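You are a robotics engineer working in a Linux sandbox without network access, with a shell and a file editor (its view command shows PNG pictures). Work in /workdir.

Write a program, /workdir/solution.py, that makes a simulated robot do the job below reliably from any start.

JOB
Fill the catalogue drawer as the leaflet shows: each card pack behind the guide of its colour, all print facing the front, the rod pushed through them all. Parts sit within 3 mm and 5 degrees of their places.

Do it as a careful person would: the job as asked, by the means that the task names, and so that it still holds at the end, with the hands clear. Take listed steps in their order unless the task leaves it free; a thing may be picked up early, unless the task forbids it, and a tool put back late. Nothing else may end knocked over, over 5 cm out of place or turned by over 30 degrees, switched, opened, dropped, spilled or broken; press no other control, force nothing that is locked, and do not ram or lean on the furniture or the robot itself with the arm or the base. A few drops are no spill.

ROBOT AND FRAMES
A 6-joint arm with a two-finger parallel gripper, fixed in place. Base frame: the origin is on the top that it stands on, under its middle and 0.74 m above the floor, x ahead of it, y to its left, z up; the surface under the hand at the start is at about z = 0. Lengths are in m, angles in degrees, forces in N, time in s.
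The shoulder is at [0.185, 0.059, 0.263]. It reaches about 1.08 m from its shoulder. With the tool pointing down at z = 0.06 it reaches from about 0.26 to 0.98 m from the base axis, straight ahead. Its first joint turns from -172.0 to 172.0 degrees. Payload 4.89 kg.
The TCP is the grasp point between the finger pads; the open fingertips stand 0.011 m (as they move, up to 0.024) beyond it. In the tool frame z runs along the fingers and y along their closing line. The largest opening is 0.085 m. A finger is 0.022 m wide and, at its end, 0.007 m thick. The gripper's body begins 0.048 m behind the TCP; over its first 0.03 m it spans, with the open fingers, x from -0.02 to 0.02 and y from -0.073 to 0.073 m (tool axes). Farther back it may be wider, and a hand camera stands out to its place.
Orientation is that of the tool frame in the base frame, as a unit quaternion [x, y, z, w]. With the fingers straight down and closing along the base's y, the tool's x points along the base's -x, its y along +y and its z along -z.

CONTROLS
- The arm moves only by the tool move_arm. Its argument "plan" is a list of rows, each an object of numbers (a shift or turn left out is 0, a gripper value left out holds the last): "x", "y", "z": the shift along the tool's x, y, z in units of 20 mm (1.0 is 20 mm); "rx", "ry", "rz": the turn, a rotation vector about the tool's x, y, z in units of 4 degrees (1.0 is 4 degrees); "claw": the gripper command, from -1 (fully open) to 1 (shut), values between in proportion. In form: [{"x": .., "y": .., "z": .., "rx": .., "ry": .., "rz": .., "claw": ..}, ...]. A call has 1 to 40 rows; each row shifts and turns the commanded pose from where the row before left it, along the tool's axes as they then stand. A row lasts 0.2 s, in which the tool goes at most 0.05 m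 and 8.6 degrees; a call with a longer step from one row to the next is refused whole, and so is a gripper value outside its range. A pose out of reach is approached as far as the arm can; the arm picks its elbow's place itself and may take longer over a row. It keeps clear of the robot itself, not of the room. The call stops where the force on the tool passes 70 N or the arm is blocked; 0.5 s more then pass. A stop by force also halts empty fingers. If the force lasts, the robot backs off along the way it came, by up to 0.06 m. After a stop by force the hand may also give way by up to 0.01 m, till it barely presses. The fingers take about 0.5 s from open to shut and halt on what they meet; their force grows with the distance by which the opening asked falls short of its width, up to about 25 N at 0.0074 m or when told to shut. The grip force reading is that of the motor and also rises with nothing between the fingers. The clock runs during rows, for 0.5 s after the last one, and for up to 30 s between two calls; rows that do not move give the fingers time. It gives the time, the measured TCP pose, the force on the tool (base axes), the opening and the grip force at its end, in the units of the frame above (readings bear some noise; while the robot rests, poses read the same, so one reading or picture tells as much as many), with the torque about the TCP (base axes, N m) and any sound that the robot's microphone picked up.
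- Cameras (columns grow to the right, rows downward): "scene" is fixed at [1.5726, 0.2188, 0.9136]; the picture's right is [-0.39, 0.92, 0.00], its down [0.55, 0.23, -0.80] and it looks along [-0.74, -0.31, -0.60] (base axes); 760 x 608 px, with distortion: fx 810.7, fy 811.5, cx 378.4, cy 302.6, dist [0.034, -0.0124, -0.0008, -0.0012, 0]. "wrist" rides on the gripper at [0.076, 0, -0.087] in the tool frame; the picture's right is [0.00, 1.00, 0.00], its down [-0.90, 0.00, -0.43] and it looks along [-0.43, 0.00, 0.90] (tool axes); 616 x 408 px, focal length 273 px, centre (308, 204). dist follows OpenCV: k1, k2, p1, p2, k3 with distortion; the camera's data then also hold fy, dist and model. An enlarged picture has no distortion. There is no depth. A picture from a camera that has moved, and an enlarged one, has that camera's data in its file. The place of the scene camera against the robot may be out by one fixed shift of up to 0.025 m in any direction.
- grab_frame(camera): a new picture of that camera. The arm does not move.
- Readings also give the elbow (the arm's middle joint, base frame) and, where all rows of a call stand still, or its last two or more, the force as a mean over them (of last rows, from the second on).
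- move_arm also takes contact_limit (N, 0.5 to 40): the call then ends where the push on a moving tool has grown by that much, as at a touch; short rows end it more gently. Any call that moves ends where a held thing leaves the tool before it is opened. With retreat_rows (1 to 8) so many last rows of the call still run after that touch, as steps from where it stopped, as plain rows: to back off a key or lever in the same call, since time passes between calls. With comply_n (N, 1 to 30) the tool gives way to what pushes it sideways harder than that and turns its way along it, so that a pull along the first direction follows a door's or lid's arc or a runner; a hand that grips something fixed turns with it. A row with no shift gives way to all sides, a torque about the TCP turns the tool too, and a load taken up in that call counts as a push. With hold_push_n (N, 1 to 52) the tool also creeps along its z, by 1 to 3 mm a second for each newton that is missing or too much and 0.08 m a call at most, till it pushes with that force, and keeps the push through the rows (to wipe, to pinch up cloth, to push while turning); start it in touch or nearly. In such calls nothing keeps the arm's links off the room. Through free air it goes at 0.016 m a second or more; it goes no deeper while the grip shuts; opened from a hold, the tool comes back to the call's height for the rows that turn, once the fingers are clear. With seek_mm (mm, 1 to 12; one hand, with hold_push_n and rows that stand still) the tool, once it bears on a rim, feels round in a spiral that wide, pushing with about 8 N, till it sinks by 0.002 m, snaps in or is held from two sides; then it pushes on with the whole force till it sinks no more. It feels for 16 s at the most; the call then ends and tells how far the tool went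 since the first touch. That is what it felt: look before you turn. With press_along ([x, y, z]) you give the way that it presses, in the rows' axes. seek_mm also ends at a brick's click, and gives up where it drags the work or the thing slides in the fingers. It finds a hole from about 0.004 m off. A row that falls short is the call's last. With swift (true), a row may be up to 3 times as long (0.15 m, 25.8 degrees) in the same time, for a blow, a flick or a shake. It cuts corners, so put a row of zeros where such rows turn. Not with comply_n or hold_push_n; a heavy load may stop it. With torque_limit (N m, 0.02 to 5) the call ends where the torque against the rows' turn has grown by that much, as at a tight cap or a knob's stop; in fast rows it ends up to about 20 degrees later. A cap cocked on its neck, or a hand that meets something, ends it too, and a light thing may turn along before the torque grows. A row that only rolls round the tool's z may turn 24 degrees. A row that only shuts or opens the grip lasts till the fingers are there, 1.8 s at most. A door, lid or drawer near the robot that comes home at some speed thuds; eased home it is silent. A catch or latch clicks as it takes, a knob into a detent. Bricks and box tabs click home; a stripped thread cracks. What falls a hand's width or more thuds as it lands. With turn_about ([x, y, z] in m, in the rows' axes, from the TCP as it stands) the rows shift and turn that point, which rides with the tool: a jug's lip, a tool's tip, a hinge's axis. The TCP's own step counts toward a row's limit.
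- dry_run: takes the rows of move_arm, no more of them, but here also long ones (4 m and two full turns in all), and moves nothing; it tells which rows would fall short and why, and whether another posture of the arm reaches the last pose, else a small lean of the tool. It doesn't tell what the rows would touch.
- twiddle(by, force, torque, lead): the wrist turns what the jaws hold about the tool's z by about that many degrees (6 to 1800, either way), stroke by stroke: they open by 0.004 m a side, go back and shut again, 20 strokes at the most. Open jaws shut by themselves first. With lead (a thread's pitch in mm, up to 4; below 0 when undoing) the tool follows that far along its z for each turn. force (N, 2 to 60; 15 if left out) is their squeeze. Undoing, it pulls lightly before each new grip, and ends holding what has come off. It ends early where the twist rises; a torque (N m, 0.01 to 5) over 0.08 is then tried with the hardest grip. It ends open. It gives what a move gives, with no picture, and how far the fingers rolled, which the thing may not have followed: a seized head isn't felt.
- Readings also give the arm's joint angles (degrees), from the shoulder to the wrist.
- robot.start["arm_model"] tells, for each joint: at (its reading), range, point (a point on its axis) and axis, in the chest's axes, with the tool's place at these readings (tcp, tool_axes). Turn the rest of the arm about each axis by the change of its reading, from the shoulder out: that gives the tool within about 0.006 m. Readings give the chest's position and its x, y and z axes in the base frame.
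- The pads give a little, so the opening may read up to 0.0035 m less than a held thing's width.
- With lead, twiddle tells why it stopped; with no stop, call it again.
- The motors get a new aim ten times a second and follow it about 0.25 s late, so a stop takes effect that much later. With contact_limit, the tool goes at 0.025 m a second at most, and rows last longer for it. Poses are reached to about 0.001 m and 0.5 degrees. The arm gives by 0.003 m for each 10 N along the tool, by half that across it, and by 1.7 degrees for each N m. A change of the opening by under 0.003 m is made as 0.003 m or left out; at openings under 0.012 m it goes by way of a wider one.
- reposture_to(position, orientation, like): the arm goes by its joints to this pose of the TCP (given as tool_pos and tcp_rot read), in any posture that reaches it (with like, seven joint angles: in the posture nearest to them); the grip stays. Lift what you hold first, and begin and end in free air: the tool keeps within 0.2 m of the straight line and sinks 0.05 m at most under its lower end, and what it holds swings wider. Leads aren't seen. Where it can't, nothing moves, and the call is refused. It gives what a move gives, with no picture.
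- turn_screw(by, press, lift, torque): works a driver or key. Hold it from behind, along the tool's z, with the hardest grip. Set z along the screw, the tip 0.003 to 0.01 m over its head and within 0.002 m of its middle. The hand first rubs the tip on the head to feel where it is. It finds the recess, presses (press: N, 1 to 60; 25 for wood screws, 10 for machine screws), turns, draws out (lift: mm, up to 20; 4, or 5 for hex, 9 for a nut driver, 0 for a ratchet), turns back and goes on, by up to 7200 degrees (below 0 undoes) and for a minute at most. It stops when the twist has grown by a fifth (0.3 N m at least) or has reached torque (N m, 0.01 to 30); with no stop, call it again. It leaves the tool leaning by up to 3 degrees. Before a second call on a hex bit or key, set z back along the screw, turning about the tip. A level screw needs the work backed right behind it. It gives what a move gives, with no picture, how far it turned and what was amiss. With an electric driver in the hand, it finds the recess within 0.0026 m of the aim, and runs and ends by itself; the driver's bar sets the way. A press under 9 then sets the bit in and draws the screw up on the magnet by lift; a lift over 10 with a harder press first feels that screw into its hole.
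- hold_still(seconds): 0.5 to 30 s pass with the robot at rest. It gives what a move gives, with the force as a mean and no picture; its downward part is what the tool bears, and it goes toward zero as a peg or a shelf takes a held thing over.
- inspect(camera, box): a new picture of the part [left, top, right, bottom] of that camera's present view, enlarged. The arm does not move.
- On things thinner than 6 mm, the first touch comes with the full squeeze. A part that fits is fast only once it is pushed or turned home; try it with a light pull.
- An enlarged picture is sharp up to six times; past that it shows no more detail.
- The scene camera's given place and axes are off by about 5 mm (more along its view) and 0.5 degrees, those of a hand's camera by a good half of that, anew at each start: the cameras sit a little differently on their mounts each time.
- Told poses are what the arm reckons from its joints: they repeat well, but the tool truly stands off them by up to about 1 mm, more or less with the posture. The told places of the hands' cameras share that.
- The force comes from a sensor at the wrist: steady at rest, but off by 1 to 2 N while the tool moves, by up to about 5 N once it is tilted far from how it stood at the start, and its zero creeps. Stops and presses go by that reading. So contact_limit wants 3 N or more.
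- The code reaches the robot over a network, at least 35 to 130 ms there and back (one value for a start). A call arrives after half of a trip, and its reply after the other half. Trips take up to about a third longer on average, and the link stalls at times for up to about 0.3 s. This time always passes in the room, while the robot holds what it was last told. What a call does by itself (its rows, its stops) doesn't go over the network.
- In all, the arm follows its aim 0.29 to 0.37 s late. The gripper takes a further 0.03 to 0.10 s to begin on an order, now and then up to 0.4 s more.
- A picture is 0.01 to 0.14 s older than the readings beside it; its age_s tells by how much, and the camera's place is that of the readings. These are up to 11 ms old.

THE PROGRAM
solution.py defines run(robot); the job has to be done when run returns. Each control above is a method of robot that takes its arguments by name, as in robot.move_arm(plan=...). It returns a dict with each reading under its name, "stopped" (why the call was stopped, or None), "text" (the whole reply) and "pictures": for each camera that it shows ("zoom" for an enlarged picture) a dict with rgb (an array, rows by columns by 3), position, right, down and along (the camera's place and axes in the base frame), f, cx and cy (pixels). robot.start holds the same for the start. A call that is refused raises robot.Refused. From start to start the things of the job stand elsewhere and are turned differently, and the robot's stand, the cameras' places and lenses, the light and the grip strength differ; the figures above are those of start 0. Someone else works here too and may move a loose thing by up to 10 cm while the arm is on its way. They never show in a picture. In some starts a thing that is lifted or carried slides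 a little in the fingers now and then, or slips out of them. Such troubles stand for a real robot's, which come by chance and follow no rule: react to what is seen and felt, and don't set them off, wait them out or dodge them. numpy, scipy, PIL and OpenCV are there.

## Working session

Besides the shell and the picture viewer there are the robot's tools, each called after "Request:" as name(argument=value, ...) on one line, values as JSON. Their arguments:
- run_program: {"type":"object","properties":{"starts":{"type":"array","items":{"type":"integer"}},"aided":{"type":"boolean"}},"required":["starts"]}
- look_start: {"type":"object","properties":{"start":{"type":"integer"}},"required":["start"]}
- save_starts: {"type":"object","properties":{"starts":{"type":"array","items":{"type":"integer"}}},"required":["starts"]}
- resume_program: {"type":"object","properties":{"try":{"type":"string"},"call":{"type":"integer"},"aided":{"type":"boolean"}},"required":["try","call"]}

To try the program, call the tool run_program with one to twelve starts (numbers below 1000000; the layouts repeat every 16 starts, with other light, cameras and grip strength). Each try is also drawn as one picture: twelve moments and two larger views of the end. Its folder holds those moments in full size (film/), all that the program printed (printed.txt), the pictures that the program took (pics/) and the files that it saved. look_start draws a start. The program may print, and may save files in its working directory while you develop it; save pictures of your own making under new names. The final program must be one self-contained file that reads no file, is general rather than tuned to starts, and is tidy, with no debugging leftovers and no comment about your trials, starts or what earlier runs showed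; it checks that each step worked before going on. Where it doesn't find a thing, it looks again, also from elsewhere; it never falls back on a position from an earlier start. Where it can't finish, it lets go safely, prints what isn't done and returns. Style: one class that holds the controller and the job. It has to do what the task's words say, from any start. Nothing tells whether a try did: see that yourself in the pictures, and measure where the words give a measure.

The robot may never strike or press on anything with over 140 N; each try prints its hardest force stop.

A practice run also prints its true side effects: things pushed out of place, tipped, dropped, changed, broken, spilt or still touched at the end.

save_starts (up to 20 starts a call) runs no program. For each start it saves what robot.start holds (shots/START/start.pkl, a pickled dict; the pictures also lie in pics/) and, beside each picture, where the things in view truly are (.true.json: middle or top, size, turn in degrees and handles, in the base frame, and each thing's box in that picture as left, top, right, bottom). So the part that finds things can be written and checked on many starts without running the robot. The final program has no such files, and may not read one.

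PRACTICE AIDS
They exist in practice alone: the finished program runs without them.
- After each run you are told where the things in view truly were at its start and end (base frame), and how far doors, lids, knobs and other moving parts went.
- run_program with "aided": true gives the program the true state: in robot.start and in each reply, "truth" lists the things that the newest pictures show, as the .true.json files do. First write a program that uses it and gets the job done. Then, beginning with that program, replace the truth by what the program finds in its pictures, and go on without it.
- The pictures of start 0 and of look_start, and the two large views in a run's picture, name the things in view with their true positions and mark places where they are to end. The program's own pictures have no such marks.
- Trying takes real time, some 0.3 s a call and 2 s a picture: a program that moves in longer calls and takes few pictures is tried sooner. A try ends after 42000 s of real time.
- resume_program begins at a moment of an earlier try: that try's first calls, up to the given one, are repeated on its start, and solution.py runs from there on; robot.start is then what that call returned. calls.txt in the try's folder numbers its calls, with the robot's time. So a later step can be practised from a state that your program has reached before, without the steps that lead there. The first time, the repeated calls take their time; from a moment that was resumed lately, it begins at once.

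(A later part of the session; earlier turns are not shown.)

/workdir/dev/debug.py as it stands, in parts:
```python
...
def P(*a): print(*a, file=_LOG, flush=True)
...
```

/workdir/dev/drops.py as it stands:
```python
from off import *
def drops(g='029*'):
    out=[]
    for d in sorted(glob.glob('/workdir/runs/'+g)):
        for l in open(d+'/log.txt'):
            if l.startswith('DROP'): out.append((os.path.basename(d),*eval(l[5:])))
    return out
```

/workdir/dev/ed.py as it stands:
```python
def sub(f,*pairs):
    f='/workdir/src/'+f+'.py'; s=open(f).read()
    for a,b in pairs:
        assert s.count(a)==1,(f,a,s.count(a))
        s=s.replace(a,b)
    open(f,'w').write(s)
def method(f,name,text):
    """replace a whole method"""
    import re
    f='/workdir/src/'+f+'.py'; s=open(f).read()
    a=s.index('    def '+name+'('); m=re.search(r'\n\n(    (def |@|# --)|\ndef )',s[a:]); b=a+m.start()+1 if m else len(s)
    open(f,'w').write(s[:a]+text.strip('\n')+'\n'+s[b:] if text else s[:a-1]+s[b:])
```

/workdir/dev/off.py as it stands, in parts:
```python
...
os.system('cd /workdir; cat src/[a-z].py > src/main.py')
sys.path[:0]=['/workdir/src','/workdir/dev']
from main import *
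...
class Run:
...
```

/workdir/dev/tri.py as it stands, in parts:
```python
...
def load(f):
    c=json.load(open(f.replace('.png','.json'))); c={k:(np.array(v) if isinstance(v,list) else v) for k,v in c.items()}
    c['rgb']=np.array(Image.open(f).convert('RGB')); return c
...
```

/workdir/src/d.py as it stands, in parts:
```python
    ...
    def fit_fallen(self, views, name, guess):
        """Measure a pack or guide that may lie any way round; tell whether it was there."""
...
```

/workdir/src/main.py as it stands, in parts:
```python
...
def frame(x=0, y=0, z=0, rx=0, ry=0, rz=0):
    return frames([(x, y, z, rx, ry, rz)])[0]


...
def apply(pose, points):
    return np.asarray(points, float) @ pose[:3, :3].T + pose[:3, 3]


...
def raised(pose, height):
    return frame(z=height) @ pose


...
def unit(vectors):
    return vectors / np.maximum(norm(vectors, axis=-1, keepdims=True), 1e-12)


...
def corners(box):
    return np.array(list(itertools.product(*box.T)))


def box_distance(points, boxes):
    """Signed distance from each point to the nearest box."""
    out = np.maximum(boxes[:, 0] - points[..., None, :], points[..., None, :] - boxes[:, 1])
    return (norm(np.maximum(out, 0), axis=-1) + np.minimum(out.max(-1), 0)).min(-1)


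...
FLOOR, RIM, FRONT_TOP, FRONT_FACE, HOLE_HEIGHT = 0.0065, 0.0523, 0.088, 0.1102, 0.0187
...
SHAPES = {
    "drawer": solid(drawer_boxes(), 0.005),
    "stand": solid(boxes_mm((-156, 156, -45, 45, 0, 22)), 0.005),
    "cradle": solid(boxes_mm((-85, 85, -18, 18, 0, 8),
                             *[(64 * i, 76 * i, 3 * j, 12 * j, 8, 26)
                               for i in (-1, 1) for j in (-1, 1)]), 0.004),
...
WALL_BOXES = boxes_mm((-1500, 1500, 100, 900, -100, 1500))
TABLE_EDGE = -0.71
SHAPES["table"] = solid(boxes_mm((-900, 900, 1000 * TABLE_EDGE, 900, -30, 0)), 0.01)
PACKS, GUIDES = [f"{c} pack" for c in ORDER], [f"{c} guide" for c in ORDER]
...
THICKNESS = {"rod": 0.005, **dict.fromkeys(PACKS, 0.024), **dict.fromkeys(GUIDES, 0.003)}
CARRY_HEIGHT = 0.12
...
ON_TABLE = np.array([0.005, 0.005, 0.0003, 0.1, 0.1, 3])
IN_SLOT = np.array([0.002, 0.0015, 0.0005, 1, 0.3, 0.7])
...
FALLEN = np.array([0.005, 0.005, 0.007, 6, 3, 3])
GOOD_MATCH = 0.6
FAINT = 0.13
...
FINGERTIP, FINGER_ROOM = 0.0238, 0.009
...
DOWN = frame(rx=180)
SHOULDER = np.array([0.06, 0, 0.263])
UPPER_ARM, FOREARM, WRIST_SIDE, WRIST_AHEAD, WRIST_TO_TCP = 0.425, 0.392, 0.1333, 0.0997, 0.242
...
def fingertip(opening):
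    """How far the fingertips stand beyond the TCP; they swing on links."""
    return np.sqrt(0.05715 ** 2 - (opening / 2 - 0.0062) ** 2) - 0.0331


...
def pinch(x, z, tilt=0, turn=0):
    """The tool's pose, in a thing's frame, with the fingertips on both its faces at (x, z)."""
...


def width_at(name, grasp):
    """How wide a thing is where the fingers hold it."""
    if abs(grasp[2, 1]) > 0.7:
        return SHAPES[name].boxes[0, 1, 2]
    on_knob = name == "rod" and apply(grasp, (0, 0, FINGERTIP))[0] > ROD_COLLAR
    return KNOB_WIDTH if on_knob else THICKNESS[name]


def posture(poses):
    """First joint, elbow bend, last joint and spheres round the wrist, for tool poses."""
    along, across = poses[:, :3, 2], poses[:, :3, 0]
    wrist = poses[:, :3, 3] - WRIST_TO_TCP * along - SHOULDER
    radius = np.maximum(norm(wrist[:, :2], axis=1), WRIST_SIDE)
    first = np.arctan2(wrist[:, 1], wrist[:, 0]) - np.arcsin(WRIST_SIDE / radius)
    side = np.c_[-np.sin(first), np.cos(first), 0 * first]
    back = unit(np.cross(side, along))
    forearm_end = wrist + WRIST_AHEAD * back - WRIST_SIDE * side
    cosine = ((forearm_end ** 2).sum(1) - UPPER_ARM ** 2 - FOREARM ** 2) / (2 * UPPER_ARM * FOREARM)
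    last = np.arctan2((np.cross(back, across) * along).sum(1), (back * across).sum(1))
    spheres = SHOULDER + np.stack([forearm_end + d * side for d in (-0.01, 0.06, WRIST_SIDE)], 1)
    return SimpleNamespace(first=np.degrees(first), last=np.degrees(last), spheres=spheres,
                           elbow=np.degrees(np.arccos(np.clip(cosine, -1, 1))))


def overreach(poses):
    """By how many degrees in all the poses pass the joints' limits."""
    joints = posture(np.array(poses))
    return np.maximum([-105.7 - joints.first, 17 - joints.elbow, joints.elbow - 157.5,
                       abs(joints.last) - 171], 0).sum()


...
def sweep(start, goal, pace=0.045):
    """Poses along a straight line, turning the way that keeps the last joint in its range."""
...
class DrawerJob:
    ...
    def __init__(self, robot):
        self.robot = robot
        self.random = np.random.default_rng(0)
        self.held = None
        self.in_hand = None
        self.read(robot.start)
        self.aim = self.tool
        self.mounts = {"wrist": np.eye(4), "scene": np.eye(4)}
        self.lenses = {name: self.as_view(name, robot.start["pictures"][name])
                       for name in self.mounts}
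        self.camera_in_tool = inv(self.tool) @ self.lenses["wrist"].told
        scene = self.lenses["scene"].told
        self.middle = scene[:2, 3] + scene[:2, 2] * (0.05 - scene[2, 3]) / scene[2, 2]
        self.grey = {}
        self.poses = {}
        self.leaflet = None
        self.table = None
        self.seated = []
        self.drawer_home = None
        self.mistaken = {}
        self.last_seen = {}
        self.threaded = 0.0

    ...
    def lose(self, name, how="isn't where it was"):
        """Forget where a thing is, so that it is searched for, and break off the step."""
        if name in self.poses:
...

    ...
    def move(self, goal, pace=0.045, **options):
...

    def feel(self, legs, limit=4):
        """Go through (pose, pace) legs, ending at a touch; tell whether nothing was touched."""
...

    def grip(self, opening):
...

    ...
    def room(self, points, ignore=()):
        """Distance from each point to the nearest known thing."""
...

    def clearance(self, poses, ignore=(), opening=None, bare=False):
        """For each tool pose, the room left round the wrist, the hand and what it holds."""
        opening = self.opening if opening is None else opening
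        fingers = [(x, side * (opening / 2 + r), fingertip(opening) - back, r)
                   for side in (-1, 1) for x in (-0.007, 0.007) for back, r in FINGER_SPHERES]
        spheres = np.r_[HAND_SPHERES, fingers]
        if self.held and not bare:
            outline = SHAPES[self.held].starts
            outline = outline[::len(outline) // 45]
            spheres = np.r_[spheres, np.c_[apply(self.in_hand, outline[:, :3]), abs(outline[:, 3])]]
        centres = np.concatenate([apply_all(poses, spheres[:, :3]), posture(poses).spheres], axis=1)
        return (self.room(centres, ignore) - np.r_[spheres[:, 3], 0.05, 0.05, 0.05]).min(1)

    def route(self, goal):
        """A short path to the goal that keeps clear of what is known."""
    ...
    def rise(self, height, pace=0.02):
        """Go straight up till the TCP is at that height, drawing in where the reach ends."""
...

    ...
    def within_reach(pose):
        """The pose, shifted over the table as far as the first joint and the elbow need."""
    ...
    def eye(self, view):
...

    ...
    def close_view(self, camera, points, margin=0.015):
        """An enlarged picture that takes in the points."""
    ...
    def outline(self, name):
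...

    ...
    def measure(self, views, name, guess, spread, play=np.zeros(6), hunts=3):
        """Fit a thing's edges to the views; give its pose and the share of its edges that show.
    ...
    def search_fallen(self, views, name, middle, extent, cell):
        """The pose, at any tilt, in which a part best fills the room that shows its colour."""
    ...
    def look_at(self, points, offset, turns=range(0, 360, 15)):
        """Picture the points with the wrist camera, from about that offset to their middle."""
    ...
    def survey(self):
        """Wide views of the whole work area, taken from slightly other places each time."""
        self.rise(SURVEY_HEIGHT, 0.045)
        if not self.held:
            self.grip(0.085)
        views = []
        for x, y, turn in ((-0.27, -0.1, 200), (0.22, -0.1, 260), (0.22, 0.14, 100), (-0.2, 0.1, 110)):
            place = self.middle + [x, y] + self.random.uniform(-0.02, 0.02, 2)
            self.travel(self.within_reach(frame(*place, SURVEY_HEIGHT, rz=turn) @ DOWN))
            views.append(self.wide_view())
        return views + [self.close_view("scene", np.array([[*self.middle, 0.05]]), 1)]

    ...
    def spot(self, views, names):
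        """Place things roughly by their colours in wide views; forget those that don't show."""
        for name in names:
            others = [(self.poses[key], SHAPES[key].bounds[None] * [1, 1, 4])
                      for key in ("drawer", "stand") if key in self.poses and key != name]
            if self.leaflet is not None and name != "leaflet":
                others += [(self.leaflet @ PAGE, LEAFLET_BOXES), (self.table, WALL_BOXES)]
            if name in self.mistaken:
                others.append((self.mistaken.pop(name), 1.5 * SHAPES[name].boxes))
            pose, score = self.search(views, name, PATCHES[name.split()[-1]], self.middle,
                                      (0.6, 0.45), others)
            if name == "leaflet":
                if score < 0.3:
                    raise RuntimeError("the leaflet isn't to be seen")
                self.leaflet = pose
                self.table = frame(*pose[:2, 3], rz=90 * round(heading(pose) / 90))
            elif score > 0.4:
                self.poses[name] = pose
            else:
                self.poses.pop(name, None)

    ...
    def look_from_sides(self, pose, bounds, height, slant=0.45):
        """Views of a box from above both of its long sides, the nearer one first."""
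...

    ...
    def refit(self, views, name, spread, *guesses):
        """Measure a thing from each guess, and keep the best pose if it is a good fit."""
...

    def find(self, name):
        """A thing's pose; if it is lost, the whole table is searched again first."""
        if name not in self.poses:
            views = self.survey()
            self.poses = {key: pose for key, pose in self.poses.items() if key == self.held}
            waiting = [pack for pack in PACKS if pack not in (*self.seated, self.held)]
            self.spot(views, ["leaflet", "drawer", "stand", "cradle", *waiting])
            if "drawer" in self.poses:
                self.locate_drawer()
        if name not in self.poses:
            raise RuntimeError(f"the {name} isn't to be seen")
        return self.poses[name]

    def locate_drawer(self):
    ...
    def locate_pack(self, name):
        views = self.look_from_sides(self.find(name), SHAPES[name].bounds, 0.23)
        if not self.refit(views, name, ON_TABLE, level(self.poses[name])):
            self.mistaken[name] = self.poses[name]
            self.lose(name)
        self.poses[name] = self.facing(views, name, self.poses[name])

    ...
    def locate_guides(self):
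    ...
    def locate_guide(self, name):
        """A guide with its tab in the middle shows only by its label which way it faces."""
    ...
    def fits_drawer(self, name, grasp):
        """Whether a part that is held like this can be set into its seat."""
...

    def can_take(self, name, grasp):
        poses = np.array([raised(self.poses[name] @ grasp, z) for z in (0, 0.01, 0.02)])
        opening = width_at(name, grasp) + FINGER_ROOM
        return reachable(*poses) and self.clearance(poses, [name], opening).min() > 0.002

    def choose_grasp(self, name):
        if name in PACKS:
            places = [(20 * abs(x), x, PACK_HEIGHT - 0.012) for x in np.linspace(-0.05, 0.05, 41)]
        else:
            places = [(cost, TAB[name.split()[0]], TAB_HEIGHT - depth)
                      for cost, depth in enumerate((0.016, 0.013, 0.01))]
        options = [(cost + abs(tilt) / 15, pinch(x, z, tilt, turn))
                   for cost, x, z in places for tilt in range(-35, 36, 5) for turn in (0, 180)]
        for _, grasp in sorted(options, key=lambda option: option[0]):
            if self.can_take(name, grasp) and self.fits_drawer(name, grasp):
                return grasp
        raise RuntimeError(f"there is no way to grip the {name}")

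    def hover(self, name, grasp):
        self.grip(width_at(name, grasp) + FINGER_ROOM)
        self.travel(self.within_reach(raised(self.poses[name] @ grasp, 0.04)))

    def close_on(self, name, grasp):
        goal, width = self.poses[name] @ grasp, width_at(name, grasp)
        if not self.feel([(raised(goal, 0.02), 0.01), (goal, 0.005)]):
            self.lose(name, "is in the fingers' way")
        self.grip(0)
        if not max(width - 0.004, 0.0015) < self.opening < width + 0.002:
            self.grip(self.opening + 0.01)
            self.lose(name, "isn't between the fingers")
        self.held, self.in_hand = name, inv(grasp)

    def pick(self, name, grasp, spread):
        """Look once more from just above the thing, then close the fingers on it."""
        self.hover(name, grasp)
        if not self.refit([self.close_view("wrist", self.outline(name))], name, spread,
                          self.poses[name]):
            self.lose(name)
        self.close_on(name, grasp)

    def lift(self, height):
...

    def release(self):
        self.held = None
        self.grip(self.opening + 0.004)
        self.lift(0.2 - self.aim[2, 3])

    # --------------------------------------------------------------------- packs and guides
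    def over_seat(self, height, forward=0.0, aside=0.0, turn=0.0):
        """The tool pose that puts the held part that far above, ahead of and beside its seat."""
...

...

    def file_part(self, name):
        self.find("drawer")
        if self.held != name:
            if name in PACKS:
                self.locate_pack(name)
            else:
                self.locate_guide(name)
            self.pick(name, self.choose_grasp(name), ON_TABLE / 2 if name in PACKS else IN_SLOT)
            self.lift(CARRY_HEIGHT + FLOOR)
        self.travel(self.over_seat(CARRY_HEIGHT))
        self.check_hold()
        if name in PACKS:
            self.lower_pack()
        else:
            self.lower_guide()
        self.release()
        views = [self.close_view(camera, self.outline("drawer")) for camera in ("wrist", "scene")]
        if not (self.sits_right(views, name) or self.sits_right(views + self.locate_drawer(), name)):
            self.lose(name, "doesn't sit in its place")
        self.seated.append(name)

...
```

```bash
cd /workdir && cat >> src/d.py <<'EOF'

    def look_round(self, place, reach, height):
        """Views from three sides and from the scene camera of what is within reach of a place."""
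        points = place + reach * np.r_[np.eye(2, 3), -np.eye(2, 3)]
        views = [self.look_at(points, height * np.array([x, y, 1]))
                 for x, y in ((0.45, 0.3), (-0.45, 0.3), (0, -0.5))]
        return views + [self.close_view("scene", points)]

    def locate_fallen(self, name):
        """Search for a part where it was last seen or, if that was done, on the whole table."""
        self.grip(0.085)
        if name in self.last_seen:
            middle, extent = self.last_seen.pop(name)[:2, 3], (0.27, 0.27)
            views = self.look_round(np.r_[middle, 0.04], 0.2, 0.3)
        else:
            views, middle, extent = self.survey(), self.middle, (0.6, 0.45)
        guess, score = self.search_fallen(views, name, middle, extent, 0.008)
        if score > 0.3:
            place = apply(guess, SHAPES[name].boxes[0].mean(0))
            views = self.look_round(place, 0.075, 0.22)
            guess, score = self.search_fallen(views, name, place[:2], (0.11, 0.11), 0.004)
        if not (score > 0.3 and self.fit_fallen(views, name, guess)):
            raise RuntimeError(f"the {name} isn't to be seen")

    def locate_table_edge(self):
        """Measure the table's free edge, where it passes the middle of the work area."""
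        along = apply(inv(self.table), [*self.middle, 0])[0]
        stretch = apply(self.table, [(along + x, TABLE_EDGE + y, 0)
                                     for x in (-0.15, 0.15) for y in (-0.06, 0.06)])
        views = [self.look_at(stretch, y * self.table[:3, 1] + [0, 0, 0.28]) for y in (0.15, 0.03)]
        pose, match = max((self.measure(views, "table", self.table @ frame(y=y), ALONG_WALL)
                           for y in np.linspace(-0.06, 0.06, 7)), key=lambda fit: fit[1])
        if match < GOOD_MATCH:
            raise RuntimeError("the table's edge isn't to be seen")
        self.table = pose

    def any_grasp(self, name):
        """The most upright of the grasps that can take a part from where it lies, or None."""
        ranked = sorted(spare_grasps(name), key=lambda option: (
            option[0] + (self.poses[name] @ option[1])[2, 2]))
        return next((grasp for _, grasp in ranked if (self.poses[name] @ grasp)[2, 2] < -0.45
                     and self.can_take(name, grasp)), None)

    def place_at_edge(self, name, grasp):
        """Where a part that is held like this can be laid flat, jutting over the table's edge."""
        lying, along = self.poses[name], apply(inv(self.table), [*self.middle, 0])[0]
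        try:
            for turn, x, roll in itertools.product((0, 90, -90, 180), (0, 0.06, -0.06, -0.15), (0, 180)):
                pose = frame(rz=turn) @ frame(rx=90) @ frame(rz=roll)
                box = apply(pose, corners(SHAPES[name].bounds))
                shift = [along + x - 0.06, TABLE_EDGE - OVERHANG, 0] - box.min(0)
                place = self.poses[name] = self.table @ frame(*shift) @ pose
                if (self.room(apply(place, SHAPES[name].starts[:, :3]), ["table", name]).min() > 0.02
                        and self.can_take(name, inv(place) @ raised(place, 0.006) @ grasp)
                        and (turn or self.choose_grasp(name) is not None)):
                    return place
            raise RuntimeError(f"there is no place to lay the {name} down")
        finally:
            self.poses[name] = lying

    def lay_at_edge(self, name, grasp):
        """Move a fallen part to the table's edge, where the fingers can get at both its faces."""
        self.locate_table_edge()
        place = self.place_at_edge(name, grasp)
        self.hover(name, grasp)
        self.close_on(name, grasp)
        self.lift(0.06)
        self.travel(raised(place @ grasp, 0.04))
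        self.feel([(raised(place @ grasp, 0.008), 0.005), (place @ grasp, 0.001)])
        self.release(FINGER_ROOM)
        views = self.look_round(apply(place, SHAPES[name].bounds.mean(0)), 0.075, 0.22)
        if not self.fit_fallen(views, name, place):
            self.lose(name)
EOF
cat > /tmp/e.py <<'EOF'
import sys; sys.path.insert(0,'/workdir/dev')
from ed import *
sub('a',('''TABLE_EDGE = -0.71
''','''TABLE_EDGE, OVERHANG = -0.71, 0.025
'''),('''GOOD_MATCH = 0.6''','''ALONG_WALL = np.array([0, 0.008, 0, 0, 0, 1.5])
GOOD_MATCH = 0.6'''),
('''        self.mistaken = {}
''',''),
('''def width_at(name, grasp):''','''def spare_grasps(name):
    """Ways to hold a fallen pack or guide, by its faces or by its long edges, each with a cost."""
    shape, options = SHAPES[name], []
    (_, face, height), half = shape.boxes[0, 1], np.ptp(shape.bounds, axis=0) / 2
    for x, turn in itertools.product(np.linspace(-0.056, 0.056, 17), (0, 180)):
        for side, tilt in itertools.product(range(4), (-30, -15, 0, 15, 30)):
            edge = frame(z=half[2], ry=90 * side) @ frame(z=half[0 if side % 2 else 2])
            if box_distance(apply(edge, [(x - 0.01, 0, -0.005), (x + 0.01, 0, -0.005)]),
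                            shape.boxes).max() < 0:
                options.append((0.5 + 4 * abs(x), edge @ pinch(x, -0.013, tilt, turn)))
        if box_distance(np.array([x, 0, height + 0.016]), shape.boxes) > 0.014:
            depths = (0.018, 0.01) if name in PACKS else (0.007, 0.0036, 0.0028, 0.002)
            for side, (rank, depth), tilt in itertools.product((-90, 90), enumerate(depths), (0, -20, 20)):
                grasp = frame(z=height / 2, rx=side) @ pinch(x, face - depth, tilt, turn)
                options.append((4 * abs(x) + 0.1 * rank + abs(tilt) / 50,
                                grasp @ frame(z=FINGERTIP - fingertip(height))))
    return options


def drawn_back(pose, distance):
    """The tool's pose that far off a grip: as steeply up as the fingers' pads can slide."""
    way = pose[2, :3] * [1, 0, 1] - [0, 0, 0.1]
    return pose @ frame(*distance * unit(way))


def width_at(name, grasp):'''),
('''    spheres = SHOULDER + np.stack([forearm_end + d * side for d in (-0.01, 0.06, WRIST_SIDE)], 1)
    return SimpleNamespace(first=np.degrees(first), last=np.degrees(last), spheres=spheres,
                           elbow=np.degrees(np.arccos(np.clip(cosine, -1, 1))))
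''','''    bend = np.arccos(np.clip(cosine, -1, 1))
    forearm = (np.tan(bend / 2)[:, None] * np.cross(forearm_end, side) - forearm_end) / 2
    spheres = np.stack([forearm / 2, forearm / 4, -0.01 * side, 0.06 * side, WRIST_SIDE * side], 1)
    return SimpleNamespace(first=np.degrees(first), elbow=np.degrees(bend), last=np.degrees(last),
                           sideways=np.degrees(np.arcsin(0.999 * (along * side).sum(1))),
                           spheres=SHOULDER + forearm_end[:, None] + spheres)
'''),
('''    """First joint, elbow bend, last joint and spheres round the wrist, for tool poses."""''','''    """Four of the joints' angles, and spheres round the forearm and wrist, for tool poses."""'''),
('''abs(joints.last) - 171], 0)''','''abs(joints.sideways) - 58, abs(joints.last) - 171], 0)'''),
('''np.r_[spheres[:, 3], 0.05, 0.05, 0.05]''','''np.r_[spheres[:, 3], [0.05] * 5]'''),
)
sub('b',('''            if name in self.mistaken:
                others.append((self.mistaken.pop(name), 1.5 * SHAPES[name].boxes))
''',''),
('''            self.mistaken[name] = self.poses[name]
''',''),
('''self.look_from_sides(self.find(name), SHAPES[name].bounds, 0.23)''','''self.look_from_sides(self.poses[name], SHAPES[name].bounds, 0.23)'''),
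('''        if name not in self.poses:
            self.locate_guides()
        pose = self.find(name)
''','''        pose = self.poses[name]
'''),
('''                      for key in ("drawer", "stand") if key in self.poses and key != name]''','''                      for key in self.poses if key != name]'''))
method('b','find','''
    def find(self, name):
        """The pose of the drawer, stand or cradle; if it is lost, the table is searched again."""
        if name not in self.poses:
            riders = {"drawer": self.seated, "stand": set(GUIDES) - set(self.seated)}.get(name, ())
            self.poses = {key: pose for key, pose in self.poses.items() if key not in riders}
            self.spot(self.survey(), [name])
        if name not in self.poses:
            raise RuntimeError(f"the {name} isn't to be seen")
        return self.poses[name]
''')
sub('c',('''raised(self.poses[name] @ grasp, z) for z in (0, 0.01, 0.02)''','''drawn_back(self.poses[name] @ grasp, d) for d in (0, 0.01, 0.02)'''),
('''        for _, grasp in sorted(options, key=lambda option: option[0]):
            if self.can_take(name, grasp) and self.fits_drawer(name, grasp):
                return grasp
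        raise RuntimeError(f"there is no way to grip the {name}")
''','''        return next((grasp for _, grasp in sorted(options, key=lambda option: option[0])
                     if self.can_take(name, grasp) and self.fits_drawer(name, grasp)), None)
'''),
('''    def choose_grasp(self, name):
''','''    def choose_grasp(self, name):
        """A grasp that takes a part from where it is straight into its seat, or None."""
'''),
('''raised(self.poses[name] @ grasp, 0.04)''','''drawn_back(self.poses[name] @ grasp, 0.04)'''),
('''(raised(goal, 0.02), 0.01)''','''(drawn_back(goal, 0.02), 0.01)'''),
('''    def release(self):
        self.held = None
        self.grip(self.opening + 0.004)
''','''    def release(self, room=0.004):
        self.held = None
        self.grip(self.opening + room)
        self.move(drawn_back(self.aim, 0.025), 0.008)
'''),
('''        self.lift(0.2 - self.aim[2, 3])
''','''        self.rise(0.2)
'''),
('''    def file_part(self, name):
        self.find("drawer")
        if self.held != name:
            if name in PACKS:
                self.locate_pack(name)
            else:
                self.locate_guide(name)
            self.pick(name, self.choose_grasp(name), ON_TABLE / 2 if name in PACKS else IN_SLOT)
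            self.lift(CARRY_HEIGHT + FLOOR)
''','''    def take_part(self, name):
        if name in GUIDES and name not in self.poses:
            self.locate_guides()
        if name in self.last_seen or name not in self.poses:
            self.locate_fallen(name)
        elif name in PACKS:
            self.locate_pack(name)
        else:
            self.locate_guide(name)
        for _ in range(4):
            self.last_seen[name] = self.poses[name]
            grasp = self.choose_grasp(name)
            if grasp is not None:
                self.pick(name, grasp, ON_TABLE / 2 if name in PACKS else IN_SLOT)
                return self.lift(CARRY_HEIGHT + FLOOR)
            grasp = self.any_grasp(name)
            if grasp is None:
                self.drag_clear(name)
            else:
                self.lay_at_edge(name, grasp)
        raise RuntimeError(f"there is no way to grip the {name}")

    def file_part(self, name):
        if "drawer" not in self.poses:
            self.locate_drawer()
        if self.held != name:
            self.take_part(name)
'''),
('''        """Look once more from just above the thing, then close the fingers on it."""
        self.hover(name, grasp)
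        if not self.refit([self.close_view("wrist", self.outline(name))], name, spread,
                          self.poses[name]):
            self.lose(name)
''','''        """Look once more from close by, then close the fingers on the thing."""
        self.hover(name, grasp)
        camera = "wrist" if self.aim[2, 2] < -0.3 else "scene"
        if not self.refit([self.close_view(camera, self.outline(name))], name, spread,
                          self.poses[name]):
            self.lose(name)
'''))
sub('d',('''        self.grip(0.085)
        if name in self.last_seen:''','''        self.grip(0.085)
        self.poses.pop(name, None)
        if name in self.last_seen:'''))
EOF
python3 /tmp/e.py; cat > /tmp/d4.py <<'EOF'
import sys,time; sys.path.insert(0,'/workdir/dev')
from drops import *
F=pickle.load(open('/tmp/fallen.pkl','rb'))
for i,(d,name,u,ns,at,t) in enumerate(drops()):
    if t['tilt']<3 and t['centre'][2]<.056 and 'guide' in name: continue
    r=Run(d); j=r.at(ns[-1]); j.poses[name]=F[i]; t0=time.time()
    D=lambda g:f"{(apply(g,(0,0,fingertip(width_at(name,g))))*1e3).round().tolist()} lean {np.degrees(np.arccos(-(j.poses[name]@g)[2,2])):.0f}"
    g=j.choose_grasp(name)
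    if g is not None:
        if t['tilt']>3: print(i,name,'direct',D(g))
        continue
    g=j.any_grasp(name)
    if g is None: print(i,name,'NONE',round(time.time()-t0,1)); continue
    o=D(g); gaps=[]
    def travel(goal):
        path=j.route(goal); pp=np.concatenate([sweep(a,b,.003) for a,b in zip([j.aim,*path],path)]); gaps.append(round(j.clearance(pp).min()*1e3)); j.aim=goal
    try:
        p=j.place_at_edge(name,g); travel(drawn_back(F[i]@g,.04)); j.held=name; j.in_hand=inv(g); j.opening=width_at(name,g); j.aim=raised(F[i]@g,.06); travel(raised(p@g,.04))
        j.held=None; j.poses[name]=p; j.aim=j.within_reach(frame(*p[:2,3],.2,rz=200)@DOWN); g=j.choose_grasp(name); j.opening=THICKNESS[name]+.009; travel(drawn_back(p@g,.04)); P=posture(j.aim[None])
        j.held=name; j.in_hand=inv(g); j.aim=raised(p@g,.126); travel(j.over_seat(.12))
        print(i,name,o,'->',p[:2,3],D(g),g[:3,2],P.sideways,P.last,gaps,round(time.time()-t0,1))
    except RuntimeError as e: print(i,name,o,e,gaps)
EOF
python3 /tmp/d4.py
```

```text
1 yellow guide [0.0, -5.0, 38.0] lean 36 -> [0.55 0.13] [42.0, -0.0, 80.0] lean 90 [ 0. -0. -1.] [-52.08] [90.] [19, 16, 18, 33] 2.9Traceback (most recent call last):
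  File "/tmp/d4.py", line 19, in <module>
    j.held=None; j.poses[name]=p; j.aim=j.within_reach(frame(*p[:2,3],.2,rz=200)@DOWN); g=j.choose_grasp(name); j.opening=THICKNESS[name]+.009; travel(drawn_back(p@g,.04)); P=posture(j.aim[None])
                                                                                                                                                                  ~^~
ValueError: matmul: Input operand 1 does not have enough dimensions (has 0, gufunc core with signature (n?,k),(k,m?)->(n?,m?) requires 1)
```

```bash
cd /workdir && sed -i 's/g=j.choose_grasp(name); j.opening=THICK/g=j.choose_grasp(name)\n        if g is None: print(i,name,o,"then",D(j.any_grasp(name)),gaps); continue\n        j.opening=THICK/' /tmp/d4.py; python3 /tmp/d4.py
```

```text
1 yellow guide [0.0, -5.0, 38.0] lean 36 -> [0.55 0.13] [42.0, -0.0, 80.0] lean 90 [ 0. -0. -1.] [-52.08] [90.] [19, 16, 18, 33] 3.1
7 yellow guide [-21.0, -5.0, 38.0] lean 49 then [0.0, -2.0, 38.0] lean 0 [9, 24]
8 pink guide [-49.0, -0.0, 38.0] lean 27 -> [0.5  0.11] [0.0, -0.0, 80.0] lean 90 [ 0. -0. -1.] [-52.95] [90.] [12, 12, 19, 44] 2.1
9 green pack [-7.0, -6.0, 38.0] lean 0 -> [0.5  0.13] [0.0, 0.0, 63.0] lean 90 [ 0. -0. -1.] [-52.9] [90.] [16, 9, 19, 40] 2.8
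15 green guide direct [-42.0, -0.0, 83.0] lean 12
16 blue guide direct [-42.0, -0.0, 80.0] lean 23
17 pink pack [0.0, 6.0, 38.0] lean 0 then [0.0, 6.0, 38.0] lean 0 [27, 40]
19 green pack [0.0, 6.0, 38.0] lean 0 then [0.0, 6.0, 38.0] lean 0 [27, 29]
21 white guide NONE 0.2
24 yellow guide [7.0, 5.0, 38.0] lean 13 -> [0.54 0.05] [42.0, -0.0, 80.0] lean 90 [-0.17 -0.   -0.98] [-53.93] [-90.] [19, 16, 17, 32] 6.0
25 green pack [0.0, -6.0, 38.0] lean 0 -> [0.55 0.07] [37.0, 0.0, 63.0] lean 90 [ 0.09 -0.   -1.  ] [-54.21] [90.] [27, 40, 26, 23] 2.1
26 green guide NONE 0.3
27 white pack [0.0, 6.0, 38.0] lean 0 then [0.0, 6.0, 38.0] lean 0 [27, 40]
28 white guide direct [0.0, -0.0, 80.0] lean 22
29 blue pack [0.0, -6.0, 38.0] lean 0 -> [0.52 0.09] [-0.0, 0.0, 63.0] lean 90 [ 0.09 -0.   -1.  ] [-53.36] [90.] [27, 36, 27, 43] 2.5
```

```bash
cd /workdir && cat > /tmp/e.py <<'EOF'
import sys; sys.path.insert(0,'/workdir/dev')
from ed import *
method('d','any_grasp','''
    def possible_grasps(self, name):
        """The grasps that can take a part from where it lies, the safest first."""
        pose = self.poses[name]
        ranked = sorted(spare_grasps(name), key=lambda option: option[0] + (pose @ option[1])[2, 2])
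        return [grasp for _, grasp in ranked
                if (pose @ grasp)[2, 2] < -0.45 and self.can_take(name, grasp)]
''')
method('d','place_at_edge','''
    def way_to_edge(self, name, grasps):
        """One of the grasps, and where it can lay the part flat, jutting over the table's edge."""
        lying, along = self.poses[name], apply(inv(self.table), [*self.middle, 0])[0]
        try:
            for turn, x, roll in itertools.product((0, 90, -90, 180), (0, -0.06, -0.15), (0, 180)):
                pose = frame(rz=turn) @ frame(rx=90) @ frame(rz=roll)
                box = apply(pose, corners(SHAPES[name].bounds))
                shift = [along + x, TABLE_EDGE - OVERHANG, 0] - box.min(0)
                place = self.poses[name] = self.table @ frame(*shift) @ pose
                if self.room(apply(place, SHAPES[name].starts[:, :3]), ["table", name]).min() < 0.02:
                    continue
                above = inv(place) @ raised(place, 0.006)
                grasp = next((each for each in grasps if self.can_take(name, above @ each)), None)
                if grasp is not None and (turn or self.choose_grasp(name) is not None):
                    return grasp, place
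            raise RuntimeError(f"there is no place to lay the {name} down")
        finally:
            self.poses[name] = lying
''')
sub('d',('def lay_at_edge(self, name, grasp):','def lay_at_edge(self, name, grasps):'),('place = self.place_at_edge(name, grasp)','grasp, place = self.way_to_edge(name, grasps)'))
sub('c',('''            grasp = self.any_grasp(name)
            if grasp is None:
                self.drag_clear(name)
            else:
                self.lay_at_edge(name, grasp)
''','''            grasps = self.possible_grasps(name)
            if grasps:
                self.lay_at_edge(name, grasps)
            else:
                self.drag_clear(name)
'''))
EOF
python3 /tmp/e.py; sed -i 's/g=j.any_grasp(name)/G=j.possible_grasps(name); g=G[0] if G else None/; s/p=j.place_at_edge(name,g);/g,p=j.way_to_edge(name,G); o=D(g);/; s/D(j.any_grasp(name))/len(j.possible_grasps(name))/' /tmp/d4.py; python3 /tmp/d4.py | cut -c1-175
cat > /tmp/d5.py <<'EOF'
import sys,time; sys.path.insert(0,'/workdir/dev')
from drops import *
F=pickle.load(open('/tmp/fallen.pkl','rb'))
for i in (21,26):
    d,name,u,ns,at,t=drops()[i]; r=Run(d); j=r.at(ns[-1]); j.poses[name]=F[i]; out=[]
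    for c,g in spare_grasps(name):
        P=np.array([drawn_back(F[i]@g,x) for x in (0,.01,.02)])
        if P[0][2,2]>-.45: continue
        out.append((round(overreach(P),1),round(j.clearance(P,[name],width_at(name,g)+.009).min()*1e3,1),(apply(g,(0,0,fingertip(width_at(name,g))))*1e3).round().tolist(),P[0][:3,2]))
    for o in sorted(out,key=lambda o:o[0]-o[1])[:4]: print(i,o)
    print({k:v[:3,3] for k,v in j.poses.items() if 'guide' in k})
EOF
python3 /tmp/d5.py
```

```text
1 yellow guide [0.0, -5.0, 38.0] lean 36 -> [0.49 0.13] [42.0, -0.0, 80.0] lean 90 [ 0. -0. -1.] [-48.76] [90.] [19, 19, 17, 26] 6.5
7 yellow guide [-21.0, -5.0, 38.0] lean 49 -> [0.44 0.11] [42.0, -0.0, 80.0] lean 90 [ 0. -0. -1.] [-46.82] [90.] [9, 17, 24, 33] 6.4
8 pink guide [-49.0, -0.0, 38.0] lean 27 -> [0.44 0.11] [0.0, -0.0, 80.0] lean 90 [ 0. -0. -1.] [-49.54] [90.] [12, 12, 18, 44] 2.2
9 green pack [-7.0, -6.0, 38.0] lean 0 -> [0.44 0.13] [0.0, 0.0, 63.0] lean 90 [ 0. -0. -1.] [-49.53] [90.] [16, 9, 25, 40] 2.3
15 green guide direct [-42.0, -0.0, 83.0] lean 12
16 blue guide direct [-42.0, -0.0, 80.0] lean 23
17 pink pack [0.0, 6.0, 38.0] lean 0 -> [0.5 0.1] [0.0, 0.0, 63.0] lean 90 [ 0. -0. -1.] [-54.88] [-90.] [27, 40, 21, 23] 1.5
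19 green pack [0.0, 6.0, 38.0] lean 0 -> [0.5 0.1] [0.0, 0.0, 63.0] lean 90 [ 0. -0. -1.] [-54.88] [-90.] [27, 36, 21, 25] 1.6
21 white guide NONE 0.3
24 yellow guide [7.0, 5.0, 38.0] lean 13 -> [0.48 0.05] [42.0, -0.0, 80.0] lean 90 [-0.17 -0.   -0.98] [-51.63] [-90.] [19, 17, 18, 22] 6.3
25 green pack [0.0, -6.0, 38.0] lean 0 -> [0.49 0.07] [40.0, 0.0, 63.0] lean 90 [ 0. -0. -1.] [-54.47] [90.] [27, 40, 29, 23] 2.5
26 green guide NONE 0.2
27 white pack [0.0, 6.0, 38.0] lean 0 -> [0.46 0.09] [0.0, 0.0, 63.0] lean 90 [ 0. -0. -1.] [-53.82] [-90.] [27, 40, 21, 23] 2.0
28 white guide direct [0.0, -0.0, 80.0] lean 22
29 blue pack [0.0, -6.0, 38.0] lean 0 -> [0.46 0.09] [0.0, 0.0, 63.0] lean 90 [ 0. -0. -1.] [-53.82] [90.] [27, 35, 18, 43] 2.7
21 (np.float64(0.0), np.float64(-9.5), [42.0, 1.0, 38.0], array([ 0.  , -0.01, -1.  ]))
21 (np.float64(0.0), np.float64(-9.5), [42.0, 1.0, 38.0], array([ 0.  , -0.01, -1.  ]))
21 (np.float64(0.0), np.float64(-9.5), [49.0, 1.0, 38.0], array([ 0.  , -0.01, -1.  ]))
21 (np.float64(0.0), np.float64(-9.5), [49.0, 1.0, 38.0], array([ 0.  , -0.01, -1.  ]))
{'orange guide': array([ 0.52, -0.39,  0.01]), 'blue guide': array([ 0.01, -0.44,  0.  ]), 'yellow guide': array([ 0.18, -0.43,  0.01]), 'pink guide': array([ 0.16, -0.38,  0.  ]), 'green guide': array([ 0.02, -0.47,  0.01]), 'white guide': array([ 0.15, -0.47,  0.  ])}
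26 (np.float64(0.0), np.float64(-7.4), [-7.0, -1.0, 38.0], array([-0.47,  0.74, -0.48]))
26 (np.float64(0.0), np.float64(-7.4), [-7.0, -1.0, 38.0], array([-0.47,  0.74, -0.48]))
26 (np.float64(0.0), np.float64(-7.4), [0.0, -1.0, 38.0], array([-0.47,  0.74, -0.48]))
26 (np.float64(0.0), np.float64(-7.4), [-0.0, -1.0, 38.0], array([-0.47,  0.74, -0.48]))
{'orange guide': array([ 0.52, -0.39,  0.01]), 'pink guide': array([ 0.4 , -0.35,  0.01]), 'green guide': array([ 0.09, -0.45,  0.02])}
```

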